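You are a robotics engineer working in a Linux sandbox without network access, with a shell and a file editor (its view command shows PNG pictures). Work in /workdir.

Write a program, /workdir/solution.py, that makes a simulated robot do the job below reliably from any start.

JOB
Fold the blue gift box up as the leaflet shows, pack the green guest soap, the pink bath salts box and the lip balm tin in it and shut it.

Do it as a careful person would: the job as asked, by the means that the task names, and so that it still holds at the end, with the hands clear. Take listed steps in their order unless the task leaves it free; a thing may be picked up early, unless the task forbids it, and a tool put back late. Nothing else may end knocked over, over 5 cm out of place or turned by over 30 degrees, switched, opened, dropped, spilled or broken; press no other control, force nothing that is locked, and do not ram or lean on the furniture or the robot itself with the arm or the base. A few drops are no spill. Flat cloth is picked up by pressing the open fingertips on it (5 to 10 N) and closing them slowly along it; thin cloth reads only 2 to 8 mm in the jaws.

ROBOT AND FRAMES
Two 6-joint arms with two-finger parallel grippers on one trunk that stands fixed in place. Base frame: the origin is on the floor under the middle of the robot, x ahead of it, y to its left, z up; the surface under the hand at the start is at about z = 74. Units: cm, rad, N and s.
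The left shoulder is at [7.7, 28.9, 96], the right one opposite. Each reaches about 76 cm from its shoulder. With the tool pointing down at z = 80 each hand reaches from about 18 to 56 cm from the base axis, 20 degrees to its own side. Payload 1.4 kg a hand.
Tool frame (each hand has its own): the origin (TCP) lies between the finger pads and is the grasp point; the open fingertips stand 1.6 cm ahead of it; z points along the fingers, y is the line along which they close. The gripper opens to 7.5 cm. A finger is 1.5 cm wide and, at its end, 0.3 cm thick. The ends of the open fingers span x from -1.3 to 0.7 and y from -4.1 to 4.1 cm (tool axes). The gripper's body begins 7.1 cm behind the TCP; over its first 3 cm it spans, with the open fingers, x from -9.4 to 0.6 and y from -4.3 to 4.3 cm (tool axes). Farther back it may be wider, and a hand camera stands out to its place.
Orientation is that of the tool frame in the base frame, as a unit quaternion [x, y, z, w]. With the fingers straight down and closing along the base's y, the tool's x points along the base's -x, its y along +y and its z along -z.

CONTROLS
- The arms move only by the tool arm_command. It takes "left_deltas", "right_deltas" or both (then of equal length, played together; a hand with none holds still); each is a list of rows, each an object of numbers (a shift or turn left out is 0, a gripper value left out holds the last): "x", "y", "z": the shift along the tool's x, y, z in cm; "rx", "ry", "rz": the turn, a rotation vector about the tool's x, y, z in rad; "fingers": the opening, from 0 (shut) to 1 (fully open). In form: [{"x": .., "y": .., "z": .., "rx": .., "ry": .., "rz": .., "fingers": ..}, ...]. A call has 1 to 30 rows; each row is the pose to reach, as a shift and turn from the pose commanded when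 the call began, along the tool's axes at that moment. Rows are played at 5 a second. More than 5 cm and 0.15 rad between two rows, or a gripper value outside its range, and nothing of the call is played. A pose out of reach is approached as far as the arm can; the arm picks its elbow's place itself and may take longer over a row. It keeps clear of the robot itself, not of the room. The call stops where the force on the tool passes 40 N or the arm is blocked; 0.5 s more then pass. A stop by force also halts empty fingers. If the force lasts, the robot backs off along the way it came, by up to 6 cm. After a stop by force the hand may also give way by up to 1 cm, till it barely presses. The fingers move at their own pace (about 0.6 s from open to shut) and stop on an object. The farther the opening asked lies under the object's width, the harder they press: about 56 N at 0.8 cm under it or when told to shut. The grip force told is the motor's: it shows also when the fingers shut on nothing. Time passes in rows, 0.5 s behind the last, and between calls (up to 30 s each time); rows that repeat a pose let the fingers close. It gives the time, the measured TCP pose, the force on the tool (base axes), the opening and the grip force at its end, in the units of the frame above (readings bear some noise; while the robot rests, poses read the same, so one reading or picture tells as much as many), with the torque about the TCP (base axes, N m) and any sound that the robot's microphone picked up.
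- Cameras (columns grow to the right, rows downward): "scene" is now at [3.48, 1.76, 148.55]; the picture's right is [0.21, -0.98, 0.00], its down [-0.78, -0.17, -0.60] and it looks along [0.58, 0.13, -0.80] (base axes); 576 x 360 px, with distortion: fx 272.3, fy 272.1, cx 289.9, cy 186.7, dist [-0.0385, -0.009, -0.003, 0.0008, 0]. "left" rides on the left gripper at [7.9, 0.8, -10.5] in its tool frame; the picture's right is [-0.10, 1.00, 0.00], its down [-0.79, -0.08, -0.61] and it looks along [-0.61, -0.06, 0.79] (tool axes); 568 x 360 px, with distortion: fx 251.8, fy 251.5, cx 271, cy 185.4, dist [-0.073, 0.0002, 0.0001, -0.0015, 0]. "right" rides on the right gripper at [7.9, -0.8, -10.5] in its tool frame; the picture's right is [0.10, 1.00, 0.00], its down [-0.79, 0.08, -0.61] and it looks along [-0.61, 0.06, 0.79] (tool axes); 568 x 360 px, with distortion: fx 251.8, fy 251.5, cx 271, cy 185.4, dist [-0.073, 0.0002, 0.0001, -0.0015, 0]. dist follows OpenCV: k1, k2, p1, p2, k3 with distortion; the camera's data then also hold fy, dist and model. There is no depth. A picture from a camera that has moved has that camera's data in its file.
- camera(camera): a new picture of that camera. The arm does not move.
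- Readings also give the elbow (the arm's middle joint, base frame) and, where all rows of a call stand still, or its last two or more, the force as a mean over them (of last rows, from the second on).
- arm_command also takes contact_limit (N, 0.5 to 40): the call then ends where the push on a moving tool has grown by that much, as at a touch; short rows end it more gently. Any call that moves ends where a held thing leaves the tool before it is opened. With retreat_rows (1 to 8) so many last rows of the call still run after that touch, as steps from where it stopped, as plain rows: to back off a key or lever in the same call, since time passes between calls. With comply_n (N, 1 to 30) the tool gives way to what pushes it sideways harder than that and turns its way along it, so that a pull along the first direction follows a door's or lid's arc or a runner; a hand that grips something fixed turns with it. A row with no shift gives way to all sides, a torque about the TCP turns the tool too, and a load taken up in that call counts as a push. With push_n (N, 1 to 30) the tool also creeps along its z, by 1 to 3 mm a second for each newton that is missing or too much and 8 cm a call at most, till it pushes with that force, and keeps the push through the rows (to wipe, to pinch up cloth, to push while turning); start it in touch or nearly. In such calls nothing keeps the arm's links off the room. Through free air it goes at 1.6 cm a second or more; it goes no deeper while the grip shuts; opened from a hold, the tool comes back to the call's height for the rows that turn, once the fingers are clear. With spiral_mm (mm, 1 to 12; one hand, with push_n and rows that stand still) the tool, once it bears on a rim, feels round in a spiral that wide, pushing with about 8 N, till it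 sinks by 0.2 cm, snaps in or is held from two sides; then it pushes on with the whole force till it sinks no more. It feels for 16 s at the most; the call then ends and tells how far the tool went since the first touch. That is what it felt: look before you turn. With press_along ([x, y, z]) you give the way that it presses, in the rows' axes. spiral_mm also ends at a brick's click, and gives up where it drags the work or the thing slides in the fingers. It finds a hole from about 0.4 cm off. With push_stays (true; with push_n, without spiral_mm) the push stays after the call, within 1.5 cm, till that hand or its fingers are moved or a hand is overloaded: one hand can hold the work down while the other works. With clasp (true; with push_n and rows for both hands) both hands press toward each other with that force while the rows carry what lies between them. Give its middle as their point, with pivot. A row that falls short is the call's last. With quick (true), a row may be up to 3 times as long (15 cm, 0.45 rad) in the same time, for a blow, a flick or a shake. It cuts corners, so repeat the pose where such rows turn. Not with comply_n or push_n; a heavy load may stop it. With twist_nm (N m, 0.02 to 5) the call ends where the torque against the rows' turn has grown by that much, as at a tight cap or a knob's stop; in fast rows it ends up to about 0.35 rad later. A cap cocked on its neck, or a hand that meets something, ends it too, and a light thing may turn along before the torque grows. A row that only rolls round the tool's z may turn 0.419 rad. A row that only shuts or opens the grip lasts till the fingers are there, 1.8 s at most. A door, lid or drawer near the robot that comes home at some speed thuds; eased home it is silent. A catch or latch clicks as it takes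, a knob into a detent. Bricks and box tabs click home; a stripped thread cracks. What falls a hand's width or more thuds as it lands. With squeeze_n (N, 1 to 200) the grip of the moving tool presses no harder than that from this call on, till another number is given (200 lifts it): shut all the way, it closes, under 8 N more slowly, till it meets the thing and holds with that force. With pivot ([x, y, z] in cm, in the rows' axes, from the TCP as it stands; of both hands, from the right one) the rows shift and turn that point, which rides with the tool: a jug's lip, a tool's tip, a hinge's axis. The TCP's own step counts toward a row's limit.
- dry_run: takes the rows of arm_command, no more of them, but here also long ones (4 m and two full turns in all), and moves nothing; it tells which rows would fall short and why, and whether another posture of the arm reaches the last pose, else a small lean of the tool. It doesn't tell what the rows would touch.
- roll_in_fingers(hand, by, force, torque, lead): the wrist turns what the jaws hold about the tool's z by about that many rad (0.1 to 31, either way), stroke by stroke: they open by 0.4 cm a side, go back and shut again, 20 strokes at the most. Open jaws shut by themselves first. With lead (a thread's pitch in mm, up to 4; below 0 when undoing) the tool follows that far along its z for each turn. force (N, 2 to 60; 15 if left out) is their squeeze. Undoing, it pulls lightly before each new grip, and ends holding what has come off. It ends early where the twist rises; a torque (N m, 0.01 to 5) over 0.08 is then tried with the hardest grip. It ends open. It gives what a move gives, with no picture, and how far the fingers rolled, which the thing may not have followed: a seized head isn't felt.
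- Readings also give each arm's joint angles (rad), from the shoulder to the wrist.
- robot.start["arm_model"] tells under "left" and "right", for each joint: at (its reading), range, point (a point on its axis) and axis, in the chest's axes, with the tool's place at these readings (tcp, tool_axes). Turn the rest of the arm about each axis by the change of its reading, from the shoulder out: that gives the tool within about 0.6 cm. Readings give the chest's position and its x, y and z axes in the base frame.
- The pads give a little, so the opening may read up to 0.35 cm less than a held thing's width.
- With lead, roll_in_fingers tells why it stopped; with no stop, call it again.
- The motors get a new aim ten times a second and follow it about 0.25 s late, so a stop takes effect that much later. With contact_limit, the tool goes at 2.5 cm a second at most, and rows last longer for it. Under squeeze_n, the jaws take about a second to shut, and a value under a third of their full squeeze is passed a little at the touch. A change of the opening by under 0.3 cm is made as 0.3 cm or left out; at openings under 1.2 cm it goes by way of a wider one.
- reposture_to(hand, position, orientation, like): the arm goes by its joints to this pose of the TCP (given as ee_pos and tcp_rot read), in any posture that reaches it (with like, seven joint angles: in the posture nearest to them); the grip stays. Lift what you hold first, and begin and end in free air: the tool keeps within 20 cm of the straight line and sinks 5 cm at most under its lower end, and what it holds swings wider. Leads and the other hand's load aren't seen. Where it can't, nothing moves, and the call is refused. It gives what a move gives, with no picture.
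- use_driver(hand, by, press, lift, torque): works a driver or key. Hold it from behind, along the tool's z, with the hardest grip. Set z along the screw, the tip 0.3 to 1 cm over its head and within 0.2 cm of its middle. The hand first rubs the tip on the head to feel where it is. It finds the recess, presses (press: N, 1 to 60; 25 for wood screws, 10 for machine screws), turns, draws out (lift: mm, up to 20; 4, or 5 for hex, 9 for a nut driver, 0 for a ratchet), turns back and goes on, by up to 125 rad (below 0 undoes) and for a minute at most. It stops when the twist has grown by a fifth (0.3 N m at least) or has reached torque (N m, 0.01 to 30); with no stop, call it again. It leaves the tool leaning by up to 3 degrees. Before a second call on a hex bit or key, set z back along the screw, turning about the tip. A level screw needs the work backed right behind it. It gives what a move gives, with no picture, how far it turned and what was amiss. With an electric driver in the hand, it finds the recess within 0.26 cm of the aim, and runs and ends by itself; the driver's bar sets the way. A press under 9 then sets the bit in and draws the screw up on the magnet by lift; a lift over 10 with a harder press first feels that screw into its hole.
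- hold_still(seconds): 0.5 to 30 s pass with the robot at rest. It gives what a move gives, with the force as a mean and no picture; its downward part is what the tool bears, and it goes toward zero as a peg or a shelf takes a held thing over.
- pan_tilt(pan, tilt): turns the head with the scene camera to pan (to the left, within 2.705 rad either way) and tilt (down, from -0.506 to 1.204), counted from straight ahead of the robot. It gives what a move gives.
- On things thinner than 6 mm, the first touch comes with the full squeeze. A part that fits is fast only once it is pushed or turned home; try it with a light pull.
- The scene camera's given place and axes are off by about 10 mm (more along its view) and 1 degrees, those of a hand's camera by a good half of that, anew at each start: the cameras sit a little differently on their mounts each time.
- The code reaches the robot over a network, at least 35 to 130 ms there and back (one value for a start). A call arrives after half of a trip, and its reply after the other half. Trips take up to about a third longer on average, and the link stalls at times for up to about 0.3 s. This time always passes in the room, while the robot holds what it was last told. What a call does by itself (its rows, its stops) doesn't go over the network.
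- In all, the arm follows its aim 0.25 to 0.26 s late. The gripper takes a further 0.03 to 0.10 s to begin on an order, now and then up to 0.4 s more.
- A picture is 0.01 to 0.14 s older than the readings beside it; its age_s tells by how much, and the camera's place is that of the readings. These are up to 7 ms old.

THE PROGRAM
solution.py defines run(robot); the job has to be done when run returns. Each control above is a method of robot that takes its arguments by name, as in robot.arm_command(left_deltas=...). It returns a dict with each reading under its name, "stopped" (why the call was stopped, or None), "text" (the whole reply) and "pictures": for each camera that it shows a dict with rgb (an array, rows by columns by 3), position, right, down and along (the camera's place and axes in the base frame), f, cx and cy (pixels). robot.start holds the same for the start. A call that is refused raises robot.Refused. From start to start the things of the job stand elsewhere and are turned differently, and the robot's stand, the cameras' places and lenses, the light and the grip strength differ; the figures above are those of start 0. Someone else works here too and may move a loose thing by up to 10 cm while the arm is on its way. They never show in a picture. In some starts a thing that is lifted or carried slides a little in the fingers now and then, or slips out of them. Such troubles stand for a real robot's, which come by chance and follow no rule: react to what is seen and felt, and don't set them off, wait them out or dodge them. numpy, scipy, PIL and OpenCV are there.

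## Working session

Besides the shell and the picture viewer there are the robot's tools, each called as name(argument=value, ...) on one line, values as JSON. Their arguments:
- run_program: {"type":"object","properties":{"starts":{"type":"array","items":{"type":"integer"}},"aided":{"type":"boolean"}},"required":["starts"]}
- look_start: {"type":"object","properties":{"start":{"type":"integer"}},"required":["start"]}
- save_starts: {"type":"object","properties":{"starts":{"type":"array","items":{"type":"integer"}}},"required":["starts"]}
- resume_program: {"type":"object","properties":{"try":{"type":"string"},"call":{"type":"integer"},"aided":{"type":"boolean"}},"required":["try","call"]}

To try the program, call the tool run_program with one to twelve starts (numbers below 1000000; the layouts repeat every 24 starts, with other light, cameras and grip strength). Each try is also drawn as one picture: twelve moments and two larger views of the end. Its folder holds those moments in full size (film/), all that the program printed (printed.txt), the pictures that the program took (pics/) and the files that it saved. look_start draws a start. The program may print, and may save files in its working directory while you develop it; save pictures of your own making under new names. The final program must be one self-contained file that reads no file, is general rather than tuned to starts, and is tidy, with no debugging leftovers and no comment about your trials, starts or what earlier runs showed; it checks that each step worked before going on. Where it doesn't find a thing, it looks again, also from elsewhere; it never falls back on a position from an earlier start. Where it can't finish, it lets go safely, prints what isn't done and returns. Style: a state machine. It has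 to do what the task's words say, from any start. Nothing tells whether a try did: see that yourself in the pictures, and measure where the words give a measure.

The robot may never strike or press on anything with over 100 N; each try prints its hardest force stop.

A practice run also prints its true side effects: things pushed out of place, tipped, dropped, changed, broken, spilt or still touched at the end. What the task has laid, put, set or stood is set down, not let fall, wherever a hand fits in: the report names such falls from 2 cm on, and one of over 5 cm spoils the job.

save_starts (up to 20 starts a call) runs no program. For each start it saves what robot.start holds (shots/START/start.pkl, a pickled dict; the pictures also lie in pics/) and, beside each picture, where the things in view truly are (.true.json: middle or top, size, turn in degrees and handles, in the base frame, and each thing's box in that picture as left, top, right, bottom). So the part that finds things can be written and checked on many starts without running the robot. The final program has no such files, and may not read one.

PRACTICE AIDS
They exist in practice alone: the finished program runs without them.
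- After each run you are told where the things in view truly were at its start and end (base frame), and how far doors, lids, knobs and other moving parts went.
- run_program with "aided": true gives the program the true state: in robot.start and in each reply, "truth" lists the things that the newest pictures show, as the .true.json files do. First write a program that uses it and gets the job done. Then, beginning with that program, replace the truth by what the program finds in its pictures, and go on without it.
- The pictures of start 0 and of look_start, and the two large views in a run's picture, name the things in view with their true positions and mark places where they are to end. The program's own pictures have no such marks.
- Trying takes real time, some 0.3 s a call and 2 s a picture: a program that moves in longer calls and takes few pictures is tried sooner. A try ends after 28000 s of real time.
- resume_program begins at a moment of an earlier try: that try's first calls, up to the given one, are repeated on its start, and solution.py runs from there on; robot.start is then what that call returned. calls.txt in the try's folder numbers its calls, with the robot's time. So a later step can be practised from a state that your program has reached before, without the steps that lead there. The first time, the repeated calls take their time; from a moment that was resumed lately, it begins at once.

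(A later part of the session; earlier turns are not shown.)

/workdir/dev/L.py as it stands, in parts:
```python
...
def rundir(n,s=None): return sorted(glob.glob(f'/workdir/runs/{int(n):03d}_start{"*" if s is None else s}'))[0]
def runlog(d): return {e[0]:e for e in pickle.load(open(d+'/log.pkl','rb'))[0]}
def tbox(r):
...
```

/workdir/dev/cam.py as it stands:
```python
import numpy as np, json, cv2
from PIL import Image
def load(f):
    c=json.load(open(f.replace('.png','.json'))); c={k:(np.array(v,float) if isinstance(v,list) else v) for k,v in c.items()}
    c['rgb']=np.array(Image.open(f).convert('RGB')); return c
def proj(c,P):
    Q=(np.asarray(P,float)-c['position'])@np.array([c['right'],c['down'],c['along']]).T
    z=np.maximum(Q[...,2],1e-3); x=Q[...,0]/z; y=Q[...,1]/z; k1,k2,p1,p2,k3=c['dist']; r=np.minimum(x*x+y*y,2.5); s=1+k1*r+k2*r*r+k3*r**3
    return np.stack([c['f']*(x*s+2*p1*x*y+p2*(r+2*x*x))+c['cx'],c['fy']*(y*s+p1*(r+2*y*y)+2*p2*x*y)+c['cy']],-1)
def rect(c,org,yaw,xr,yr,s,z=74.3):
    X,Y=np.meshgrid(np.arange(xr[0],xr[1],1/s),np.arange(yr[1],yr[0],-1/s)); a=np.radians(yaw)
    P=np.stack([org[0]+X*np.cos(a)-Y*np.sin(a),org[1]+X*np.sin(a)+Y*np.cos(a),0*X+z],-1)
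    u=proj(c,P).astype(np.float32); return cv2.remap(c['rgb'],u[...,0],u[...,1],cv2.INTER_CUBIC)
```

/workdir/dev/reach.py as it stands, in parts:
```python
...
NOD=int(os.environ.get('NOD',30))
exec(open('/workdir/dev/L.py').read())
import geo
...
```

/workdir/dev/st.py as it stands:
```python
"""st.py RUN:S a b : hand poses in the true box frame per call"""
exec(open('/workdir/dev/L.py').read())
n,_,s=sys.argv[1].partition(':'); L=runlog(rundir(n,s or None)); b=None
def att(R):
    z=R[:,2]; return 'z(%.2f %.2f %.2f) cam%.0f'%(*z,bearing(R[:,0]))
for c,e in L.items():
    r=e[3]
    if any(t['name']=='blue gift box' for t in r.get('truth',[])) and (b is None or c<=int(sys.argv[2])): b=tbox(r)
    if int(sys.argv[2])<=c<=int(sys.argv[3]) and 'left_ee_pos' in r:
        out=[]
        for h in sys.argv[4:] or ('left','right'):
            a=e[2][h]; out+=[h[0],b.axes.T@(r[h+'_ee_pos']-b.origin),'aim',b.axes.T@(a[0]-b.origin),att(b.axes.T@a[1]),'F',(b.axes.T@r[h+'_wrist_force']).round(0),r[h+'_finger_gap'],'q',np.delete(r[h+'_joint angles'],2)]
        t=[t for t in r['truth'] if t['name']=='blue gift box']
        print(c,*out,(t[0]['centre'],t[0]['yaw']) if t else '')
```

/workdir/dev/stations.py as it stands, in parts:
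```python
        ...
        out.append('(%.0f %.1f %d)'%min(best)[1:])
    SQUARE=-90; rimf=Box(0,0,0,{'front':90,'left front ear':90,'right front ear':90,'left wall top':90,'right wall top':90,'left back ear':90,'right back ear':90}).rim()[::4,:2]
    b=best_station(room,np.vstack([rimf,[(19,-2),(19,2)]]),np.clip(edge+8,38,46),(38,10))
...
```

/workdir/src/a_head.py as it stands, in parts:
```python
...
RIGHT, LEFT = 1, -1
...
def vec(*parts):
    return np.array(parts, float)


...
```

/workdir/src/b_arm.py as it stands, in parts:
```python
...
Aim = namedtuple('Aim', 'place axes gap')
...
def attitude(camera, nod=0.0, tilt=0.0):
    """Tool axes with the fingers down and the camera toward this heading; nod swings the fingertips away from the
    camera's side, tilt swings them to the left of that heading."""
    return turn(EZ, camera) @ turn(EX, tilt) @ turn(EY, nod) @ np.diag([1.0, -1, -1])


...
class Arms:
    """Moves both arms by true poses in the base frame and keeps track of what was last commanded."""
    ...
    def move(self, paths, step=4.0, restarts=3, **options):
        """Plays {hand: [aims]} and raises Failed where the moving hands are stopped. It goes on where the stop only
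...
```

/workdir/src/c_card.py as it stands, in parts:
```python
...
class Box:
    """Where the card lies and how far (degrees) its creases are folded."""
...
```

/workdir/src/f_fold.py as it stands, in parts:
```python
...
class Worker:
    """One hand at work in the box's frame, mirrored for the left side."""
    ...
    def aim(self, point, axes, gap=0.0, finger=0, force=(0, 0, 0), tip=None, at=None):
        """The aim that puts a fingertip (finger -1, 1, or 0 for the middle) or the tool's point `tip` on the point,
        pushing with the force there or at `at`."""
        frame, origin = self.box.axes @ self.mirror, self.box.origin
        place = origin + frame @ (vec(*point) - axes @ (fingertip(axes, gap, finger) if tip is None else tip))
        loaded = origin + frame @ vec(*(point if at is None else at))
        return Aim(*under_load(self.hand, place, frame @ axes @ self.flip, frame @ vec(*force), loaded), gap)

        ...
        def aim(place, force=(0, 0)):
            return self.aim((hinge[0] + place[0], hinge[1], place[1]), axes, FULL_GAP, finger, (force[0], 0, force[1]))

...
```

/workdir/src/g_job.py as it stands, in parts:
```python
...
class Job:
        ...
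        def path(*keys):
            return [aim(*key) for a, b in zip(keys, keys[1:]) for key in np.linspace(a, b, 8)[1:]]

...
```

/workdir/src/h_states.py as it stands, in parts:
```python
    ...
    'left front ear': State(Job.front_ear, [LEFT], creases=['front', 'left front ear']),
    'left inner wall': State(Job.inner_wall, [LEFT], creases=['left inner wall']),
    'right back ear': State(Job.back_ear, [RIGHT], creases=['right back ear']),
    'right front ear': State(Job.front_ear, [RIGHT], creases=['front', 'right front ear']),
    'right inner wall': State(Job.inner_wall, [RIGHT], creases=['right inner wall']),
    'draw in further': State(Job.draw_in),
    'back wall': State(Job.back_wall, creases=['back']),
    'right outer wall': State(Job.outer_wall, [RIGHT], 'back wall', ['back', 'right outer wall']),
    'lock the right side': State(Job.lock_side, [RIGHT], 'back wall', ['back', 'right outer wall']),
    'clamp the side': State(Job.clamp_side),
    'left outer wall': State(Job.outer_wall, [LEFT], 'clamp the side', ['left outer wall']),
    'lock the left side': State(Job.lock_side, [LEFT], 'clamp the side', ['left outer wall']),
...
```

```bash
cd /workdir; cat dev/runner.py dev/shim.py; grep -n "body" runs/072_start5[02]/notes.txt runs/072_start6[04]/notes.txt | cut -c1-330 | head
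```

```text
class _End(Exception): pass
def _wrap(name, step):
    def f(job, *a):
        if name == LAST: raise _End
        state = {k: v for k, v in vars(job).items() if k not in ('robot', 'arms', 'box')}; state['box'] = dict(vars(job.box)); A = job.arms
        if state['room'] is not None: state['room'] = np.clip(state['room'], -2, 3).round(1)
        if state['carried']: state['carried'] = (*state['carried'][:2], tuple(state['carried'][2]))
        key = name; n = 1
        while key in _D['marks']: n += 1; key = f'{name}{n}'
        _D['marks'][key] = _zl.compress(_pk.dumps((name, _D['calls'], ({h: tuple(a) for h, a in A.aim.items()}, dict(A.sent), dict(A.lead), dict(A.zero), {k: v for k, v in A.last.items() if k[:4] in ('left', 'righ')}), state)))
        _out('##', key, 'call', _D['calls'])
        try: return step(job, *a)
        except Failed as e:
            _LINES.append(f"{_D['calls']} FAILED {key}: {e}"); _D['fails'] = _D.get('fails', 0) + 1
            if _D['fails'] > MAXFAIL: print(key, e); job.view(); note('end'); raise _End
            raise
    return f
for _n, _s in STATES.items(): STATES[_n] = _s._replace(step=_wrap(_n, _s.step))
_run, _work = run, work_through
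def work_through(job, name):
    _D['arms'] = job.arms
    if RESUME:
        name, _D['calls'], aims, state = _pk.loads(_zl.decompress(RESUME))
        A = job.arms; A.aim = {h: Aim(*a) for h, a in aims[0].items()}; A.sent, A.lead, A.zero = aims[1:4]; A.last = {**aims[4], **job.robot.start}
        vars(job.box).update(state.pop('box')); vars(job).update(state); name = FIRST or name
        if job.carried and len(job.carried) > 2: job.carried = (*job.carried[:2], Aim(*job.carried[2]))
        elif name != 'put the gift in': job.carried = None
    return _work(job, name)
def run(robot):
    try: _run(Spy(robot))
    except _End: pass
    finally:
        _save(); open('notes.txt', 'w').write('\n'.join(_LINES) + '\n')
# ---- development only
import pickle as _pk
np.set_printoptions(precision=2, suppress=True, linewidth=200)
_D = dict(calls=0, log=[], arms=None, marks={})
def _short(n):
    n=n.replace('blue gift box ','').replace('right ','R').replace('left ','L')
    for a,b in(('front ear','fe'),('back ear','be'),('outer wall','out'),('wall top','top'),('inner wall','in'),('lid wing','wing'),('front wall','front'),('back wall','back'),('tuck flap','tuck')): n=n.replace(a,b)
    return n
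def _angles(r): return {_short(t['name']):t['now'] for t in r.get('truth',[]) if 'now' in t}
def _boxerr(b,r):
    t=[t for t in r.get('truth',[]) if t['name']=='blue gift box']
    if not t: return '(%.1f %.1f %.1f)'%(b.x,b.y,b.yaw)
    return 'err(%.1f %.1f %.1f)'%(b.x-t[0]['centre'][0],b.y-t[0]['centre'][1],wrap(b.yaw-t[0]['yaw']))
def _fmt(x,r):
    if isinstance(x,dict): return ' '.join(k+':'+str(_fmt(v,r)) for k,v in x.items())
    if isinstance(x,Gift):
        t=[t for t in r.get('truth',[]) if any(k in t['name'] for k in GIFT_WIDTH) and 'goal' not in t['name']]
        if not t: return '(%.1f %.1f %.0f)'%(*x.place,x.heading)
        t=min(t,key=lambda t:np.linalg.norm(x.place-t['centre'][:2])); return 'err(%.1f %.1f %.0f)'%(*(x.place-t['centre'][:2]),(x.heading-t['yaw']+90)%180-90)
    return round(float(x),2) if isinstance(x,(float,np.floating)) else _boxerr(x,r) if isinstance(x,Box) else x
def _gifts(r):
    T=r.get('truth',[]); b=[t for t in T if t['name']=='blue gift box']
    if not b: return ''
    b=b[0]; out=[]
    for t in T:
        n=[k for k in GIFT_WIDTH if k in t['name'] and 'goal' not in t['name']]
        if n:
            p=turn(EZ,-b['yaw'])@(vec(*t['centre'])-vec(*b['centre'][:2],74))
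            if abs(p[0])<12: out.append('%s(%.1f %.1f %.1f y%.0f t%.0f)'%(n[0],*p,(t['yaw']-b['yaw'])%180-90,t['tilt']))
    return ' '.join(out)
def note(*a):
    if a[0]=='put': a=(*a,_gifts(_D['last']))
    r=_D.get('last',{}); now=_angles(r); old=_D.setdefault('seen',{})
    ch={k:round(v) for k,v in now.items() if abs(v-old.get(k,0))>2}; old.update({k:now[k] for k in ch})
    b=[(*t['centre'][:2],t['yaw'],t['tilt']) for t in r.get('truth',[]) if t['name']=='blue gift box']
    mv='' if not b or np.abs(np.subtract(b[0],_D.get('b',(0,0,0,0)))/(1,1,4,4)).max()<.45 else b[0]; _D['b']=mv or _D.get('b',(0,0,0,0))
    _out(_D['calls'],*[_fmt(x,r) for x in a],' '.join(f'{k}={v}' for k,v in ch.items()),mv)
class Spy:
    def __init__(s,r): s._r=r; s.start=r.start; s.Refused=r.Refused; _D['last']=r.start; s._keys=set(r.start)
    def __getattr__(s,n):
        def f(**k):
            r=getattr(s._r,n)(**k); _D['calls']+=1; _D['last']=r
            for key in r:
                if key not in s._keys and 'mean force' not in key and 'joints allow' not in key and key not in('truth','taken','stops so far') and not key.startswith('stopped in'): _loud(_D['calls'],'  !!',key[:40],str(r[key])[:110])
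            if r.get('stopped'): _loud(_D['calls'],'  STOP',r['stopped'][:200])
            _D['log'].append((_D['calls'],n,{h:tuple(a) for h,a in _D['arms'].aim.items()} if _D['arms'] else None,{k:v for k,v in r.items() if k not in('pictures','text')}))
            return r
        return f
def _save(): _pk.dump((_D['log'],_D['marks']),open('log.pkl','wb'))
def true_box(r):
    t=[t for t in r['truth'] if t['name']=='blue gift box'][0]
    return vec(t['centre'][0],t['centre'][1],TABLE),turn(EZ,t['yaw'])
_LINES=[]
def _out(*a):
    _LINES.append(' '.join(map(str,a)))
    if not QUIET: print(*a)
def _loud(*a): _LINES.append(' '.join(map(str,a))); print(*a) if 'heard' not in _LINES[-1] or not QUIET else 0
runs/072_start52/notes.txt:38:99   !! left hand out of reach, approached as fa row 4 (row 4: the arm would meet the robot's body; short by 0.8 cm and 0.0 rad)
runs/072_start52/notes.txt:39:100   !! left hand out of reach, approached as fa row 1 (row 1: the arm would meet the robot's body; short by 0.9 cm and 0.0 rad)
runs/072_start60/notes.txt:36:92   !! left hand out of reach, approached as fa row 3 (row 3: the arm would meet the robot's body; short by 1.8 cm and 0.0 rad)
runs/072_start60/notes.txt:37:93   !! left hand out of reach, approached as fa row 1 (row 1: the arm would meet the robot's body; short by 0.8 cm and 0.0 rad)
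runs/072_start60/notes.txt:38:94   !! left hand out of reach, approached as fa row 1 (row 1: the arm would meet the robot's body; short by 1.0 cm and 0.0 rad)
runs/072_start60/notes.txt:55:136   !! left hand out of reach, approached as fa row 4 (row 4: the arm would meet the robot's body; short by 2.0 cm and 0.0 rad)
runs/072_start60/notes.txt:56:137   !! left hand out of reach, approached as fa row 1 (row 1: the arm would meet the robot's body; short by 1.0 cm and 0.0 rad)
runs/072_start60/notes.txt:57:138   !! left hand out of reach, approached as fa row 1 (row 1: the arm would meet the robot's body; short by 1.2 cm and 0.0 rad)
runs/072_start60/notes.txt:74:180   !! left hand out of reach, approached as fa row 4 (row 4: the arm would meet the robot's body; short by 2.0 cm and 0.0 rad)
runs/072_start60/notes.txt:75:181   !! left hand out of reach, approached as fa row 1 (row 1: the arm would meet the robot's body; short by 1.0 cm and 0.0 rad)
```

```bash
cd /workdir; grep -A14 "## lock the" runs/072_start68/notes.txt | cut -c1-200; grep -A10 "## lock the" runs/072_start65/notes.txt | cut -c1-200; grep overhang runs/072*/notes.txt; grep " put " runs/072*/notes.txt | grep -v "##"
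```

```text
## lock the right side call 251
254 wall [ 9.72 -0.24  5.09] Rtop=88 Rin=4 Rout=90 Rfe=94 
255 press 23 [ 9.8  -0.3   4.36] 5.55 Rfe=90 
256   STOP stopped in row 4 (right hand): the held thing left the tool; the commanded pose is now the measured one
257   STOP stopped in row 1 (right hand): the held thing left the tool; the commanded pose is now the measured one
259 press 12 [9.93 0.2  3.88] 5.02 Lbe=84 Rtop=98 Rin=13 (38.7, 10.2, -83.0, 0)
260 press 0 [9.98 0.02 3.14] 3.86 Rin=38 
261   STOP stopped in row 3 (right hand): the held thing left the tool; the commanded pose is now the measured one
263 press 0 [ 9.91 -0.07  1.41] 2.92 Rin=59 Rbe=90 
264 pinch 0.87 [ 9.91 -0.17  1.59] Rin=112 Rtop=68 
268 seen 169 0.0 err(0.4 0.1 -0.4) front=86 
## clamp the side call 268
274 seen 270 0.01 err(0.3 -0.1 0.1) Rin=108 (38.2, 10.5, -84.0, 0)
277 clamped 0.85 Rin=112 back=82 
279 seen 239 0.01 err(0.4 -0.2 0.1)  
--
## lock the left side call 291
294 wall [ 9.84 -1.26  4.57] Ltop=84 Lout=90 Lfe=90 Lbe=99 
295 press 23 [ 9.9  -1.22  4.09] 5.53 Lin=11 
296 press 12 [ 9.91 -1.21  3.44] 4.94 Lin=38 Ltop=80 Lbe=95 
297 press 0 [ 9.97 -1.23  2.33] 3.8 Lin=61 Ltop=84 
298 press 0 [ 9.99 -1.25  0.75] 2.81 Lin=75 Ltop=87 Lbe=91 
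299 pinch 0.86 [10.17 -1.12  0.87] Lin=111 Rin=110 Rtop=71 Ltop=69 
303 seen 200 0.0 err(0.4 0.0 -0.3)  
## place the box call 303
312 seen 212 0.0 err(0.4 0.0 -0.5) Lin=109 (37.5, 10.8, -89.0, 0)
## pick a gift call 312
313 seen 208 0.0 err(0.4 0.0 -0.6)  
314 gifts soap:err(-0.1 -0.0 -1) salts:err(-0.0 0.1 0) tin:err(-0.2 -0.1 80)  
316 closer soap err(-0.3 -0.5 0)  
319 gripped 4.46 30  
## lock the right side call 234
237 wall [ 9.9  -0.29  4.95] Rin=3 Rout=91 Rfe=98 
238 press 23 [ 9.98 -0.33  4.44] 5.47 Rin=6 
239 press 12 [ 9.92 -0.35  4.05] 4.93 Rtop=88 Rin=23 Rfe=96 
240 press 0 [ 9.92 -0.43  3.05] 3.94 Rin=48 Rtop=91 
241 press 0 [ 9.91 -0.31  1.74] 3.01 Rin=63 Rtop=94 Rbe=94 Rfe=93 
242 pinch 0.86 [10.19 -0.14  1.89] Rin=107 Rtop=73 Rbe=90 Rfe=90 
243   !! heard click, click
246 seen 142 0.0 err(-0.2 0.4 0.9) Rtop=84 
## clamp the side call 246
252 seen 196 0.01 err(-0.3 0.3 0.7) Rin=95 
--
## lock the left side call 269
272 wall [ 9.74 -0.69  4.92] Ltop=96 Lout=90 Lfe=90 
273 press 23 [ 9.79 -0.64  4.4 ] 5.5  
274 press 12 [ 9.7  -0.76  3.63] 4.93 Ltop=100 Lin=13 
275 press 0 [ 9.7  -0.71  2.78] 3.87 Lin=40 
276 press 0 [ 9.71 -0.56  1.14] 2.98 Lin=59 
277 pinch 0.86 [10.02 -0.54  1.33] Lin=107 Rtop=86 Ltop=73 
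278   !! heard click, click
281 seen 141 0.0 err(-0.1 0.2 0.0) Ltop=82 
## place the box call 281
290 seen 189 0.0 err(-0.1 0.4 -0.0) Lin=97 front=89 (39.7, 10.1, -90.0, 0)
runs/072_start65/notes.txt:300 overhang salts 3.28  
runs/072_start65/notes.txt:319 overhang tin -3.58  
runs/072_start65/notes.txt:345 overhang soap 2.95  
runs/072_start68/notes.txt:322 overhang soap 1.88  
runs/072_start68/notes.txt:341 overhang salts 2.85  
runs/072_start68/notes.txt:360 overhang tin -6.32  
runs/072_start65/notes.txt:309 put salts [-5.61  0.47] salts(-5.6 0.6 1.3 y1 t0)  
runs/072_start65/notes.txt:328 put tin [-0.13  0.7 ] salts(-5.7 0.7 1.3 y1 t0) tin(-0.3 1.2 1.2 y55 t0)  
runs/072_start65/notes.txt:354 put soap [5.24 0.45] soap(5.2 0.8 1.3 y1 t0) salts(-5.6 0.6 1.3 y1 t0) tin(-0.5 1.1 1.2 y57 t0)  
runs/072_start68/notes.txt:331 put soap [-5.57  0.33] soap(-5.4 0.6 1.3 y2 t0)  
runs/072_start68/notes.txt:350 put salts [-0.35  0.18] soap(-5.8 0.7 1.3 y0 t0) salts(-0.2 0.5 1.3 y0 t0)  
runs/072_start68/notes.txt:369 put tin [5.36 0.14] soap(-5.8 0.8 1.3 y0 t0) salts(-0.3 0.5 1.3 y0 t0) tin(5.4 0.5 1.2 y26 t0)  
```

```bash
cd /workdir; cat > /tmp/a.py <<'E'
exec(open('/workdir/dev/L.py').read())
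for s,a,b in (('68',258,312),('65',238,282)):
    L=runlog(rundir('72',s)); last=None
    for c,e in L.items():
        r=e[3]
        if a<=c<=b:
            T={t['name'].replace('blue gift box ',''):t for t in r.get('truth',[])}
            row=[round(T[k]['now']) if k in T else None for k in ('right outer wall','right wall top','right inner wall','left outer wall','left wall top','left inner wall','front wall','back wall')]
            if row!=last or r.get('heard'): print(s,c,e[1],row,r.get('heard'))
            last=row
print([t for t in r['truth'] if 'inner' in t['name'] or 'tab' in t['name'] or 'slot' in t['name']][:3])
print([t['name'] for t in r['truth']])
E
python3 /tmp/a.py; grep -n "in=\|top=" runs/072_start68/notes.txt | tail -22 | cut -c1-170
```

```text
68 258 arm_command [90, 98, 11, 0, 93, 7, None, None] None
68 259 arm_command [90, 98, 13, 0, 93, 7, None, None] None
68 260 arm_command [90, 100, 38, 0, 93, 7, None, None] None
68 261 arm_command [90, 99, 58, 0, 93, 7, None, None] None
68 262 arm_command [90, 99, 57, 0, 93, 7, None, None] None
68 263 arm_command [90, 99, 59, 0, 93, 7, None, None] None
68 264 arm_command [90, 68, 112, 0, 92, 7, None, None] None
68 265 arm_command [90, 70, 108, 0, 92, 7, None, None] None
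68 267 arm_command [None, 70, None, 0, 92, 7, 86, 86] None
68 270 arm_command [None, 70, None, 0, 92, 7, 86, 82] None
68 271 arm_command [None, 70, None, 0, 92, 7, None, 82] None
68 273 arm_command [90, 70, 108, 0, 92, 7, None, None] None
68 275 arm_command [90, 70, 108, None, None, 7, None, 82] None
68 276 arm_command [90, 70, 108, None, None, 7, 86, 82] None
68 277 arm_command [90, 68, 112, None, None, 7, 86, 82] None
68 278 arm_command [90, 69, 111, None, None, 7, 86, 83] None
68 279 camera [90, 69, 111, None, 92, 7, 86, 83] None
68 281 arm_command [90, 69, 111, 0, 92, 7, None, 83] None
68 282 arm_command [90, 69, 111, 0, 89, 7, None, 83] None
68 283 arm_command [90, 69, 111, 38, 78, 2, None, 83] None
68 284 arm_command [90, 69, 111, 22, 81, 4, None, 83] None
68 285 arm_command [90, 70, 111, 15, 81, 5, None, 83] None
68 286 arm_command [90, 70, 110, 15, 81, 5, 86, 83] None
68 289 arm_command [90, 70, 110, 90, 80, 5, None, 83] None
68 291 arm_command [90, 70, 110, 50, 80, 5, None, 83] None
68 293 arm_command [90, 70, 110, 55, 103, 7, None, 83] None
68 294 arm_command [90, 70, 110, 90, 84, 7, None, 83] None
68 295 arm_command [90, 70, 110, 90, 84, 11, 86, 83] None
68 296 arm_command [90, 70, 110, 90, 80, 38, 86, 83] None
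68 297 arm_command [90, 70, 110, 90, 84, 61, 86, 83] None
68 298 arm_command [90, 70, 110, 90, 87, 75, 86, 84] None
68 299 arm_command [90, 71, 110, 90, 69, 111, 86, 84] None
68 300 arm_command [90, 71, 109, 90, 70, 109, 86, 84] None
68 301 arm_command [90, 71, 109, 90, 70, 109, None, 84] None
68 302 arm_command [90, 71, 109, 90, 70, None, 86, 84] None
68 304 arm_command [90, 70, 110, 90, 70, 109, 86, 83] None
68 306 arm_command [90, 69, 111, 90, 70, 109, 86, 83] None
68 307 arm_command [90, 70, 109, 90, 70, 109, 86, 83] None
68 308 arm_command [90, 70, 109, 90, 70, None, 86, 83] None
68 311 arm_command [None, 70, None, 90, 70, 109, 86, 83] None
68 312 camera [None, None, None, 90, 70, 109, 86, 83] None
65 238 arm_command [91, 86, 6, 0, 94, 4, None, None] None
65 239 arm_command [91, 88, 23, 0, 94, 4, None, None] None
65 240 arm_command [90, 91, 48, 0, 94, 4, None, 88] None
65 241 arm_command [90, 94, 63, 0, 94, 4, None, 88] None
65 242 arm_command [90, 73, 107, 0, 94, 4, None, 88] None
65 243 arm_command [90, 84, 95, 0, 94, 4, None, 88] click, click
65 244 arm_command [90, 84, 95, 0, 94, 4, None, None] None
65 245 arm_command [90, 84, None, 0, 94, 4, 88, 88] None
65 249 arm_command [90, 84, None, 0, 94, 4, None, 88] None
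65 251 arm_command [90, 84, 95, 0, 94, 4, None, None] None
65 253 arm_command [90, 84, 95, None, None, 4, 88, 88] None
65 254 arm_command [90, 84, 95, None, 94, 4, 88, 88] None
65 255 arm_command [90, 85, 95, None, 94, 4, 88, 88] None
65 257 camera [90, 85, 95, None, None, 4, 88, 88] None
65 258 arm_command [90, 85, 95, None, None, 4, None, 88] None
65 259 arm_command [90, 85, 95, 0, 94, 4, None, None] None
65 260 arm_command [90, 85, 95, 0, 94, 2, None, None] None
65 261 arm_command [90, 86, 95, 40, 77, -1, None, None] None
65 262 arm_command [90, 86, 95, 20, 84, 1, None, None] None
65 263 arm_command [90, 86, 95, None, 84, 2, None, 88] None
65 264 arm_command [90, 86, 95, None, 84, 2, 88, 88] None
65 265 arm_command [90, 86, 95, 16, 84, 2, None, None] None
65 267 arm_command [90, 86, 94, 90, 84, 2, None, None] None
65 269 arm_command [90, 86, 94, 50, 84, 2, None, None] None
65 271 arm_command [90, 86, 94, 55, 102, 4, None, None] None
65 272 arm_command [90, 86, 94, 90, 96, 4, None, None] None
65 273 arm_command [90, 86, 94, 90, 95, 4, None, None] None
65 274 arm_command [90, 86, 94, 90, 100, 13, None, None] None
65 275 arm_command [90, 86, 94, 90, 100, 40, None, None] None
65 276 arm_command [90, 86, 94, 90, 100, 59, None, None] None
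65 277 arm_command [90, 86, 94, 90, 73, 107, None, None] None
65 278 arm_command [90, 86, 94, 90, 82, 97, None, None] click, click
65 280 arm_command [90, 86, 94, None, 82, None, 88, 88] None
[{'name': 'blue gift box left inner wall', 'centre': [40.3, 19.4, 77.4], 'handles': [[40.3, 19.4, 75.1]], 'moves': 'turns', 'axis': [1.0, 0.03, 0.0], 'pivot': [40.3, 19.5, 80.5], 'now': 95.9, 'shut_open': [90.0, 0.0]}, {'name': 'blue gift box right inner wall', 'centre': [40.8, 1.1, 77.4], 'handles': [[40.8, 1.2, 75.1]], 'moves': 'turns', 'axis': [-1.0, -0.03, 0.0], 'pivot': [40.8, 1.1, 80.5], 'now': 92.5, 'shut_open': [90.0, 0.0]}]
['blue gift box', 'green guest soap', 'pink bath salts box', 'blue gift box left wall top', 'blue gift box left front ear', 'blue gift box left outer wall', 'blue gift box left lid wing', 'blue gift box left inner wall', 'blue gift box left back ear', 'blue gift box front wall', 'blue gift box tuck flap', 'blue gift box lid', 'blue gift box back wall', 'blue gift box right wall top', 'blue gift box right outer wall', 'blue gift box right inner wall']
96:254 wall [ 9.72 -0.24  5.09] Rtop=88 Rin=4 Rout=90 Rfe=94 
100:259 press 12 [9.93 0.2  3.88] 5.02 Lbe=84 Rtop=98 Rin=13 (38.7, 10.2, -83.0, 0)
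101:260 press 0 [9.98 0.02 3.14] 3.86 Rin=38 
103:263 press 0 [ 9.91 -0.07  1.41] 2.92 Rin=59 Rbe=90 
104:264 pinch 0.87 [ 9.91 -0.17  1.59] Rin=112 Rtop=68 
107:274 seen 270 0.01 err(0.3 -0.1 0.1) Rin=108 (38.2, 10.5, -84.0, 0)
108:277 clamped 0.85 Rin=112 back=82 
111:282 hook pinched 0.21 Ltop=89 
112:283 outer up Lin=2 Ltop=78 Lout=38 
113:290 swept 87.11 4.48 Lout=90 Lfe=90 Lin=5 Lbe=94 
116:294 wall [ 9.84 -1.26  4.57] Ltop=84 Lout=90 Lfe=90 Lbe=99 
117:295 press 23 [ 9.9  -1.22  4.09] 5.53 Lin=11 
118:296 press 12 [ 9.91 -1.21  3.44] 4.94 Lin=38 Ltop=80 Lbe=95 
119:297 press 0 [ 9.97 -1.23  2.33] 3.8 Lin=61 Ltop=84 
120:298 press 0 [ 9.99 -1.25  0.75] 2.81 Lin=75 Ltop=87 Lbe=91 
121:299 pinch 0.86 [10.17 -1.12  0.87] Lin=111 Rin=110 Rtop=71 Ltop=69 
124:312 seen 212 0.0 err(0.4 0.0 -0.5) Lin=109 (37.5, 10.8, -89.0, 0)
160:372 clamped 0.25 Lin=81 Ltop=76 front=91 Rin=77 Rtop=75 
162:377 wing pinched 0.21 Rtop=77 Rout=88 Rin=75 (37.0, 11.0, -91.0, 0)
174:406 wing pinched 0.21 Rtop=79 Ltop=81 Lin=76 lid=5 
175:408 twisted Lwing=110 Rin=72 Ltop=83 Lin=74 
187:433 clamped 0.23 Rtop=82 
```

```bash
cd /workdir; cat > /tmp/a.py <<'E'
exec(open('/workdir/dev/L.py').read())
import glob,os
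for d in sorted(glob.glob('/workdir/runs/0[5-7]*')):
    if not os.path.exists(d+'/log.pkl'): continue
    try: L=runlog(d)
    except Exception as e: continue
    out=[]
    for c,e in L.items():
        r=e[3]
        if r.get('heard'):
            T={t['name'].replace('blue gift box ',''):t for t in r.get('truth',[])}
            row=[round(T[k]['now']) if k in T else None for k in ('right wall top','right inner wall','left wall top','left inner wall')]
            out.append((c,e[1][:3],r['heard'],row))
    if out: print(d[-12:],*out)
E
python3 /tmp/a.py | cut -c1-400
```

```text
s/062_start0 (219, 'arm', 'click, click', [85, 94, 94, 3]) (254, 'arm', 'click, click', [88, 92, 86, 93])
s/067_start1 (240, 'arm', 'click, click', [85, 94, 94, 4]) (276, 'arm', 'click, click', [88, 92, 84, 95])
/067_start17 (78, 'arm', 'thud', [-2, -2, None, None])
/071_start38 (227, 'arm', 'click, click', [83, 96, 94, 6])
/071_start39 (265, 'arm', 'click, click', [84, 96, 94, 3]) (300, 'arm', 'click, click', [86, 95, 84, 96])
/071_start43 (226, 'arm', 'click, click', [84, 95, 94, 4]) (261, 'arm', 'click, click', [87, 94, 84, 95])
/071_start47 (247, 'arm', 'click, click', [85, 94, 94, 3]) (282, 'arm', 'click, click', [88, 93, 86, 93])
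/072_start65 (243, 'arm', 'click, click', [84, 95, 94, 4]) (278, 'arm', 'click, click', [86, 94, 82, 97])
```

```bash
cd /workdir; cat src/a_head.py src/b_arm.py src/c_card.py src/f_fold.py > solution.py; cat >> solution.py <<'E'
def note(*a): pass
def run(robot):
    A=Arms(robot)
    A.move({'left':[Aim(vec(34,20,95),attitude(180),0)],'right':[Aim(vec(24,-34,98),attitude(180),0)]})
    first=True
    for X,nod,tilt,cam in ((4,20,15,0),(4,20,0,0),(4,10,15,0),(6,20,15,0),(4,20,0,30),(2,10,0,60),(0,0,0,90)):
        print('variant',X,nod,tilt,cam)
        for y in (10,13,16,19,22):
            row=[]
            for x in (36,37.5,39,40.5):
                w=Worker(A,Box(x,y,-90),'left',LEFT)
                aims=[w.aim((X,-13.65,z),attitude(cam,nod,tilt)) for z in (10,3,.45)]
                r=robot.dry_run(left_deltas=[A.row(A.sent['left'],a[:2],0) for a in aims])
                if first: print(r['text'][:600]); first=False
                t=r['text']; m=re.findall(r'row (\d): ([^;]*); short by ([\d.]+)',t)
                row.append(' '.join(f'{a}{"B" if "body" in b else "J" if "joint" in b else b[:20]}{c}' for a,b,c in m) or ('ok' if 'short by' not in t else t[:200]))
            print(y,' | '.join(row))
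E
```

```text
(no output)
```

run_program(starts=[0])

```text
start 0: the program ran to its end; ended at 21 s after 141 calls; force stops 0; side effects: none; picture: runs/073_start0/film.png
truly, at the start (base frame, cm): blue gift box middle [39.3, 18.3, 74.1], turned -90.0 degrees; green guest soap middle [58.3, -31.9, 75.4], turned -119.0 degrees; blue gift box inside top [39.7, 18.3, 74.3], turned -90.0 degrees; pink bath salts box middle [51.5, -28.1, 75.4], turned -119.0 degrees; lip balm tin middle [44.7, -24.3, 75.3], turned -119.0 degrees; blue gift box right front ear middle [30.4, 6.2, 74.1], turned to -0.0 degrees (shut 90.0, open 0.0); blue gift box front wall middle [30.3, 18.3, 74.1], turned to 0.0 degrees (shut 90.0, open 0.0); blue gift box right outer wall middle [39.3, 5.3, 74.1], turned to -0.0 degrees (shut 90.0, open 0.0); blue gift box right wall top middle [39.3, 1.8, 74.1], turned to 0.0 degrees (shut 90.0, open 0.0); blue gift box right inner wall middle [39.3, -1.6, 74.1], turned to 0.0 degrees (shut 90.0, open 0.0); blue gift box right back ear middle [48.2, 6.2, 74.1], turned to 0.0 degrees (shut 90.0, open 0.0); blue gift box back wall middle [48.4, 18.3, 74.1], turned to -0.0 degrees (shut 90.0, open 0.0); wooden gift tray middle [51.5, -28.1, 74.5], turned -119.0 degrees; blue gift box left front ear middle [30.3, 30.4, 74.1], turned to -0.0 degrees (shut 90.0, open 0.0); blue gift box left outer wall middle [39.3, 31.3, 74.1], turned to -0.0 degrees (shut 90.0, open 0.0); blue gift box left wall top middle [39.3, 34.8, 74.1], turned to 0.0 degrees (shut 90.0, open 0.0)
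truly, at the end (base frame, cm): blue gift box middle [39.3, 18.3, 74.1], turned -90.0 degrees; green guest soap middle [58.3, -31.9, 75.4], turned -119.0 degrees; blue gift box inside top [39.7, 18.3, 74.3], turned -90.0 degrees; pink bath salts box middle [51.5, -28.1, 75.4], turned -119.0 degrees; lip balm tin middle [44.7, -24.3, 75.3], turned -119.0 degrees; blue gift box front wall middle [30.3, 18.3, 74.1], turned to 0.0 degrees (shut 90.0, open 0.0); blue gift box left front ear middle [30.3, 30.4, 74.1], turned to -0.0 degrees (shut 90.0, open 0.0); blue gift box left outer wall middle [39.3, 31.3, 74.1], turned to -0.0 degrees (shut 90.0, open 0.0); blue gift box right front ear middle [30.4, 6.2, 74.1], turned to -0.0 degrees (shut 90.0, open 0.0); blue gift box back wall middle [48.4, 18.3, 74.1], turned to -0.0 degrees (shut 90.0, open 0.0); blue gift box left wall top middle [39.3, 34.8, 74.1], turned to 0.0 degrees (shut 90.0, open 0.0); blue gift box right outer wall middle [39.3, 5.3, 74.1], turned to -0.0 degrees (shut 90.0, open 0.0); blue gift box left back ear middle [48.2, 30.5, 74.1], turned to 0.0 degrees (shut 90.0, open 0.0); blue gift box left inner wall middle [39.3, 38.2, 74.1], turned to 0.0 degrees (shut 90.0, open 0.0); blue gift box right wall top middle [39.3, 1.8, 74.1], turned to 0.0 degrees (shut 90.0, open 0.0); blue gift box right back ear middle [48.2, 6.2, 74.1], turned to 0.0 degrees (shut 90.0, open 0.0)
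truly, parts that move: blue gift box right front ear turns from 90 (shut) to 0 (open) degrees: -0 at the start, -0 to -0 on the way, -0 at the end; blue gift box front wall turns from 90 (shut) to 0 (open) degrees: 0 at the start, 0 to 0 on the way, 0 at the end; blue gift box right outer wall turns from 90 (shut) to 0 (open) degrees: -0 at the start, -0 to -0 on the way, -0 at the end; blue gift box right wall top turns from 90 (shut) to 0 (open) degrees: 0 at the start, 0 to 0 on the way, 0 at the end; blue gift box right inner wall turns from 90 (shut) to 0 (open) degrees: 0 at the start, 0 to 0 on the way, 0 at the end; blue gift box right back ear turns from 90 (shut) to 0 (open) degrees: 0 at the start, 0 to 0 on the way, 0 at the end; blue gift box back wall turns from 90 (shut) to 0 (open) degrees: -0 at the start, -0 to -0 on the way, -0 at the end; blue gift box left front ear turns from 90 (shut) to 0 (open) degrees: -0 at the start, -0 to -0 on the way, -0 at the end
variant 4 20 15 0
left hand would fall short: row 2, 3 (row 2: the arm would meet the robot's body; short by 0.9 cm and 0.0 rad; no clear posture reaches the last pose from here; it does with the tool turned by [0.017, 0.244, -0.087] rad about the base axes)
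10 2B0.9 | ok | ok | ok
13 2B1.0 | ok | ok | ok
16 2B1.0 | ok | ok | ok
19 2B1.0 | ok | ok | ok
22 2B1.0 | ok | ok | ok
variant 4 20 0 0
10 ok | ok | ok | ok
13 ok | ok | ok | ok
16 ok | ok | ok | ok
19 ok | ok | ok | ok
22 ok | ok | ok | ok
variant 4 10 15 0
10 2B0.9 | ok | ok | ok
13 2B0.9 | ok | ok | ok
16 2B0.9 | ok | ok | ok
19 2B0.9 | ok | ok | ok
22 2B0.9 | ok | ok | ok
variant 6 20 15 0
10 2B1.0 | ok | ok | ok
13 2B1.0 | ok | ok | ok
16 2B1.0 | ok | ok | ok
19 2B1.0 | ok | ok | ok
22 2B1.0 | ok | ok | ok
variant 4 20 0 30
10 3B0.4 | ok | ok | ok
13 3B0.4 | ok | ok | ok
16 3B0.4 | ok | ok | ok
19 3B0.4 | ok | ok | ok
22 3B0.4 | ok | ok | ok
variant 2 10 0 60
10 2B1.9 | 2B0.9 | ok | ok
13 2B1.9 | 2B1.0 | ok | ok
16 2B1.9 | 2B1.0 | ok | ok
19 2B1.9 | 2J4.7 | 1J0.3 | 1J0.4
22 1J0.7 | 1J0.8 | 1J0.9 | 1J1.0
variant 0 0 0 90
10 1J0.2 | 1J0.4 | 1J0.6 | 1J0.9
13 1J0.6 | 1J0.7 | 1J1.1 | 1J1.2
16 1J1.0 | 1J1.2 | 1J1.3 | 1J1.4
19 1J1.5 | 1J1.7 | 1J1.7 | 1J1.6
22 1J2.1 | 1J2.1 | 1J2.1 | 1J2.1
```

```bash
cd /workdir; cat dev/stations.py; sed -n 1,60p runs/072_start64/notes.txt | cut -c1-220
```

```text
exec(open('/workdir/dev/L.py').read())
def true_room(r,edge):
    t=[t for t in r['truth'] if 'tray' in t['name']]
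    if not t: return None
    t=t[0]; p=(GRID-t['centre'][:2])@turn(EZ,t['yaw'])[:2,:2]; taken=(np.all(np.abs(p)<np.array(t['size'][:2])/2,-1)|(GRID[...,0]>edge+51)).astype(np.uint8)
    return GRID_STEP*(cv2.distanceTransform(1-taken,cv2.DIST_L2,5)-cv2.distanceTransform(taken,cv2.DIST_L2,5)),t
if __name__=='__main__':
  for i in range(24):
    p,r=shot(i); v=View(p); edge=v.table_edge(); o=true_room(r,edge)
    if o is None: print(i,edge,'no tray'); continue
    room,t=o; out=[]
    for yaws in ((-90,),(-102,-96,-90,-84,-78),(-114,-108,-102,-96,-90,-84,-78,-72,-66)):
        best=[]
        for yaw in yaws:
            SQUARE=yaw; b=best_station(room,np.vstack([BLANK_RIM,FINGER_ROOM]),np.clip(edge+11.5,36,46),(37,10)); best.append((np.hypot(b.x-37,b.y-10)+abs(yaw+90)/10,b.x,b.y,yaw))
        out.append('(%.0f %.1f %d)'%min(best)[1:])
    SQUARE=-90; rimf=Box(0,0,0,{'front':90,'left front ear':90,'right front ear':90,'left wall top':90,'right wall top':90,'left back ear':90,'right back ear':90}).rim()[::4,:2]
    b=best_station(room,np.vstack([rimf,[(19,-2),(19,2)]]),np.clip(edge+8,38,46),(38,10))
    print(i,'edge %.0f'%edge,t['centre'][:2],t['yaw'],*out,'later',(b.x.round(0),b.y))
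  print(t['size'])
## survey call 0
5 seen 208 0.03 err(-1.5 0.9 -0.2)  (39.6, 23.4, -70.0, 0)
## fetch the blank call 5
5 station 21.4 42.0 19.5  
5   extra nod right 11  
5 slide [ 4.27 -6.82] -19.82  
12 seen 213 0.03 err(-1.4 0.9 -0.5)  (42.6, 18.8, -85.0, 0)
12   extra nod right 1  
12 slide [ 0.83 -0.63] -4.51  
19 seen 214 0.03 err(-1.4 0.9 -0.6)  
19   extra nod right 1  
19 slide [ 0.81 -0.62] -4.43  
26 seen 214 0.03 err(-1.4 0.9 -0.7)  
26   extra nod right 1  
26 slide [ 0.8  -0.61] -4.35  
33 seen 214 0.04 err(-1.4 0.9 -0.8)  
33   extra nod right 1  
33 slide [ 0.75 -0.59] -4.15  
40 seen 213 0.03 err(-1.4 0.9 0.0)  
40 slide [ 0.74 -0.57] -4.05  
47 seen 219 0.03 err(-1.4 0.8 0.0)  
47 slide [ 0.73 -0.56] -4.03  
54 seen 208 0.03 err(-1.4 0.8 -0.1)  
54 slide [ 0.71 -0.55] -3.9  
61 seen 215 0.03 err(-1.5 0.9 -0.3)  
61 slide [ 0.68 -0.52] -3.69  
68 seen 212 0.04 err(-1.5 0.8 -0.4)  
68 slide [ 0.66 -0.51] -3.64  
75 seen 214 0.03 err(-1.5 0.9 -0.4)  
75 slide [ 0.68 -0.51] -3.63  
82 seen 215 0.03 err(-1.5 0.9 -0.4)  
82 slide [ 0.67 -0.51] -3.59  
89 seen 214 0.03 err(-1.4 0.9 -0.5)  
89 slide [ 0.65 -0.5 ] -3.54  
96 seen 211 0.03 err(-1.4 0.9 -0.7)  
96 slide [ 0.61 -0.46] -3.34  
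103 seen 216 0.03 err(-1.4 0.9 -0.7)  
103 slide [ 0.63 -0.46] -3.34  
110 seen 211 0.03 err(-1.4 0.9 -0.8)  
110 slide [ 0.58 -0.43] -3.18  
117 seen 214 0.03 err(-1.4 0.9 -0.9)  
117 FAILED fetch the blank: the blank does not slide to its place
130 seen 213 0.03 err(-1.4 0.9 -0.9)  
130 recovered err(-1.4 0.9 -0.9)   
## fetch the blank2 call 130
130 station 21.4 42.0 19.5  
130 slide [ 0.58 -0.43] -3.14  
137 seen 214 0.04 err(-1.5 0.9 0.0)  (42.9, 18.7, -87.0, 0)
137 slide [ 0.56 -0.41] -3.04  
144 seen 218 0.04 err(-1.5 0.9 0.0)  
144 slide [ 0.56 -0.41] -3.05  
151 seen 216 0.03 err(-1.5 0.9 0.0)  
151 slide [ 0.57 -0.41] -3.03  
158 seen 217 0.03 err(-1.5 0.9 0.0)  
158 slide [ 0.56 -0.4 ] -3.02  
165 seen 217 0.04 err(-1.4 0.9 -0.1)  
165 slide [ 0.53 -0.36] -2.86  
172 seen 216 0.03 err(-1.4 0.9 -0.3)  
172 slide [ 0.53 -0.35] -2.73  
179 seen 213 0.04 err(-1.5 0.8 -0.4)  
```

```bash
cd /workdir; python3 dev/st.py 72:64 12 19 | cut -c1-420; sed -n 60,140p runs/072_start64/notes.txt | cut -c1-200 | grep -v "slide \[\|seen"; ./m.py 72:64 2 1 scene 0 2; cat runs/072_start64/printed.txt | tail -12 | cut -c1-250
```

```text
13 l [-15.98   1.99   3.44] aim [-15.95   1.95   3.47] z(-0.01 0.21 -0.98) cam-88 F [ 1.  0. -0.] 0.0 q [-0.13  0.61  1.87  0.45  1.57 -0.01] r [13.94  1.7   3.47] aim [13.97  1.64  3.47] z(-0.13 0.18 -0.97) cam-53 F [ 3. -3.  0.] 0.0 q [ 0.73  1.21  0.73  0.97  1.57 -0.  ] ([42.6, 18.8, 74.2], -85.0)
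14 l [-15.99   1.85   1.93] aim [-15.86  -0.12   0.01] z(-0.00 0.14 -0.99) cam-88 F [ 0. -1. 11.] 0.0 q [-0.13  0.65  1.89  0.41  1.57 -0.01] r [13.97  1.66  1.94] aim [15.53 -0.45 -1.94] z(-0.07 0.10 -0.99) cam-53 F [ 2. -1. 11.] 0.0 q [ 0.73  1.23  0.76  0.93  1.57 -0.  ] ([42.6, 18.8, 74.2], -85.0)
15 l [-15.73   3.97   3.86] aim [-15.32   4.31   3.97] z(-0.01 0.21 -0.98) cam-88 F [ 0.  0. -0.] 0.0 q [-0.12  0.67  1.74  0.54  1.58  0.  ] r [14.52  0.88  3.39] aim [14.45  1.17  3.97] z(-0.13 0.18 -0.97) cam-53 F [ 2. -2. -0.] 0.0 q [ 0.73  1.16  0.84  0.92  1.57 -0.  ] ([42.6, 18.8, 74.2], -85.0)
16 l [-15.94   4.03  13.96] aim [-15.73   3.97  14.  ] z(-0.02 0.19 -0.98) cam-88 F [ 0.  0. -1.] 0.0 q [-0.12  0.51  1.56  0.87  1.59  0.  ] r [14.5   0.88  3.41] aim [14.45  1.17  3.97] z(-0.13 0.18 -0.97) cam-53 F [ 0.  1. -0.] 0.0 q [ 0.73  1.16  0.84  0.92  1.57 -0.  ] ([42.6, 18.8, 74.2], -85.0)
17 l [-15.92   4.03  13.97] aim [-15.73   3.97  14.  ] z(-0.02 0.19 -0.98) cam-88 F [ 1.  0. -1.] 0.0 q [-0.12  0.51  1.56  0.87  1.59  0.  ] r [14.63  0.54 13.64] aim [14.5   0.88 14.  ] z(-0.13 0.17 -0.98) cam-53 F [-1.  1.  0.] 0.0 q [ 0.73  1.12  0.51  1.3   1.56 -0.01] ([42.6, 18.8, 74.2], -85.0)
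18 l [-22.68 -16.68  24.07] aim [-22.74 -16.68  24.  ] z(0.00 0.00 -1.00) cam-95 F [0. 1. 0.] 0.0 q [-0.42 -0.1   1.92  1.33  1.57 -0.41] r [ 51.05 -23.25  23.94] aim [ 50.98 -23.13  24.  ] z(0.00 -0.00 -1.00) cam-95 F [-1. -0.  1.] 0.0 q [-0.18 -0.17  1.99  1.33  1.57 -0.18] ([42.6, 18.8, 74.2], -85.0)
## calibrate call 200
210 looks right 4  
222 looks left 5  
223 calibration [0.6 1.3 0.8 0.9 0.7 1.3 0.9 0.7 1. ]  
224 calibrated err(-1.2 0.7 2.2) [-1.9 -0.4  0.9  2.7  0.8  7.6] [ 0.8 -0.2  1.4 -1.  -1.3 -5.6]  
## square the blank call 224
224 station 21.64 36.0 20.0  
224   extra nod right 1  
224 FAILED square the blank: row 1 steps farther than a row can; nothing moved
237 recovered err(-1.2 0.7 2.2)   
## square the blank2 call 237
237 station 21.64 36.0 20.0  
237   extra nod right 1  
## left back ear call 244
248 holding right [-5.36  1.55 -0.44]  
254 edge 0 0.14 [-0.18  0.32]  
255 carried -0.03 46.58 Lbe=47 
261 swept 159.44 4.09 Lbe=165 
265 fold left back ear 104  
## front crease call 265
270 holding right [-2.51 -8.56 -0.35]  
274 pinched 0.21 Lbe=90 
275 tipped front=45 Rout=2 (36.1, 19.1, -91.0, 45)
277   !! right hand out of reach, approached as f row 7 (row 7: the arm would meet the other arm; short by 0.5 cm and 0.0 rad)
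## front wall call 281
285 holding right [-4.14  2.56 -0.43] front=19 (37.7, 18.9, -91.0, 0)
287 fold front 20  
289   !! left hand out of reach, approached as fa row 4 (row 4: the arm would meet the robot's body; short by 0.4 cm and 0.0 rad)
290   !! left hand out of reach, approached as fa row 1 (row 1: the arm would meet the robot's body; short by 1.1 cm and 0.017 rad)
291   STOP stopped in row 7 (left hand): the force on the tool passed its limit at 40 N (the readings are from after the stop); the commanded pose is now the measured one
291 FAILED front wall: stopped in row 7 (left hand): the force on the tool passed its limit at 40 N (the readings are from after the stop); the commanded pose is now the measured one
292 end front=14 Rout=0 (38.6, 18.9, -91.0, 0)
2 (1152, 360)
fetch the blank: the blank does not slide to its place
square the blank: row 1 steps farther than a row can; nothing moved
277   !! right hand out of reach, approached as f row 7 (row 7: the arm would meet the other arm; short by 0.5 cm and 0.0 rad)
289   !! left hand out of reach, approached as fa row 4 (row 4: the arm would meet the robot's body; short by 0.4 cm and 0.0 rad)
290   !! left hand out of reach, approached as fa row 1 (row 1: the arm would meet the robot's body; short by 1.1 cm and 0.017 rad)
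291   STOP stopped in row 7 (left hand): the force on the tool passed its limit at 40 N (the readings are from after the stop); the commanded pose is now the measured one
front wall stopped in row 7 (left hand): the force on the tool passed its limit at 40 N (the readings are from after the stop); the commanded pose is now the measured one
```

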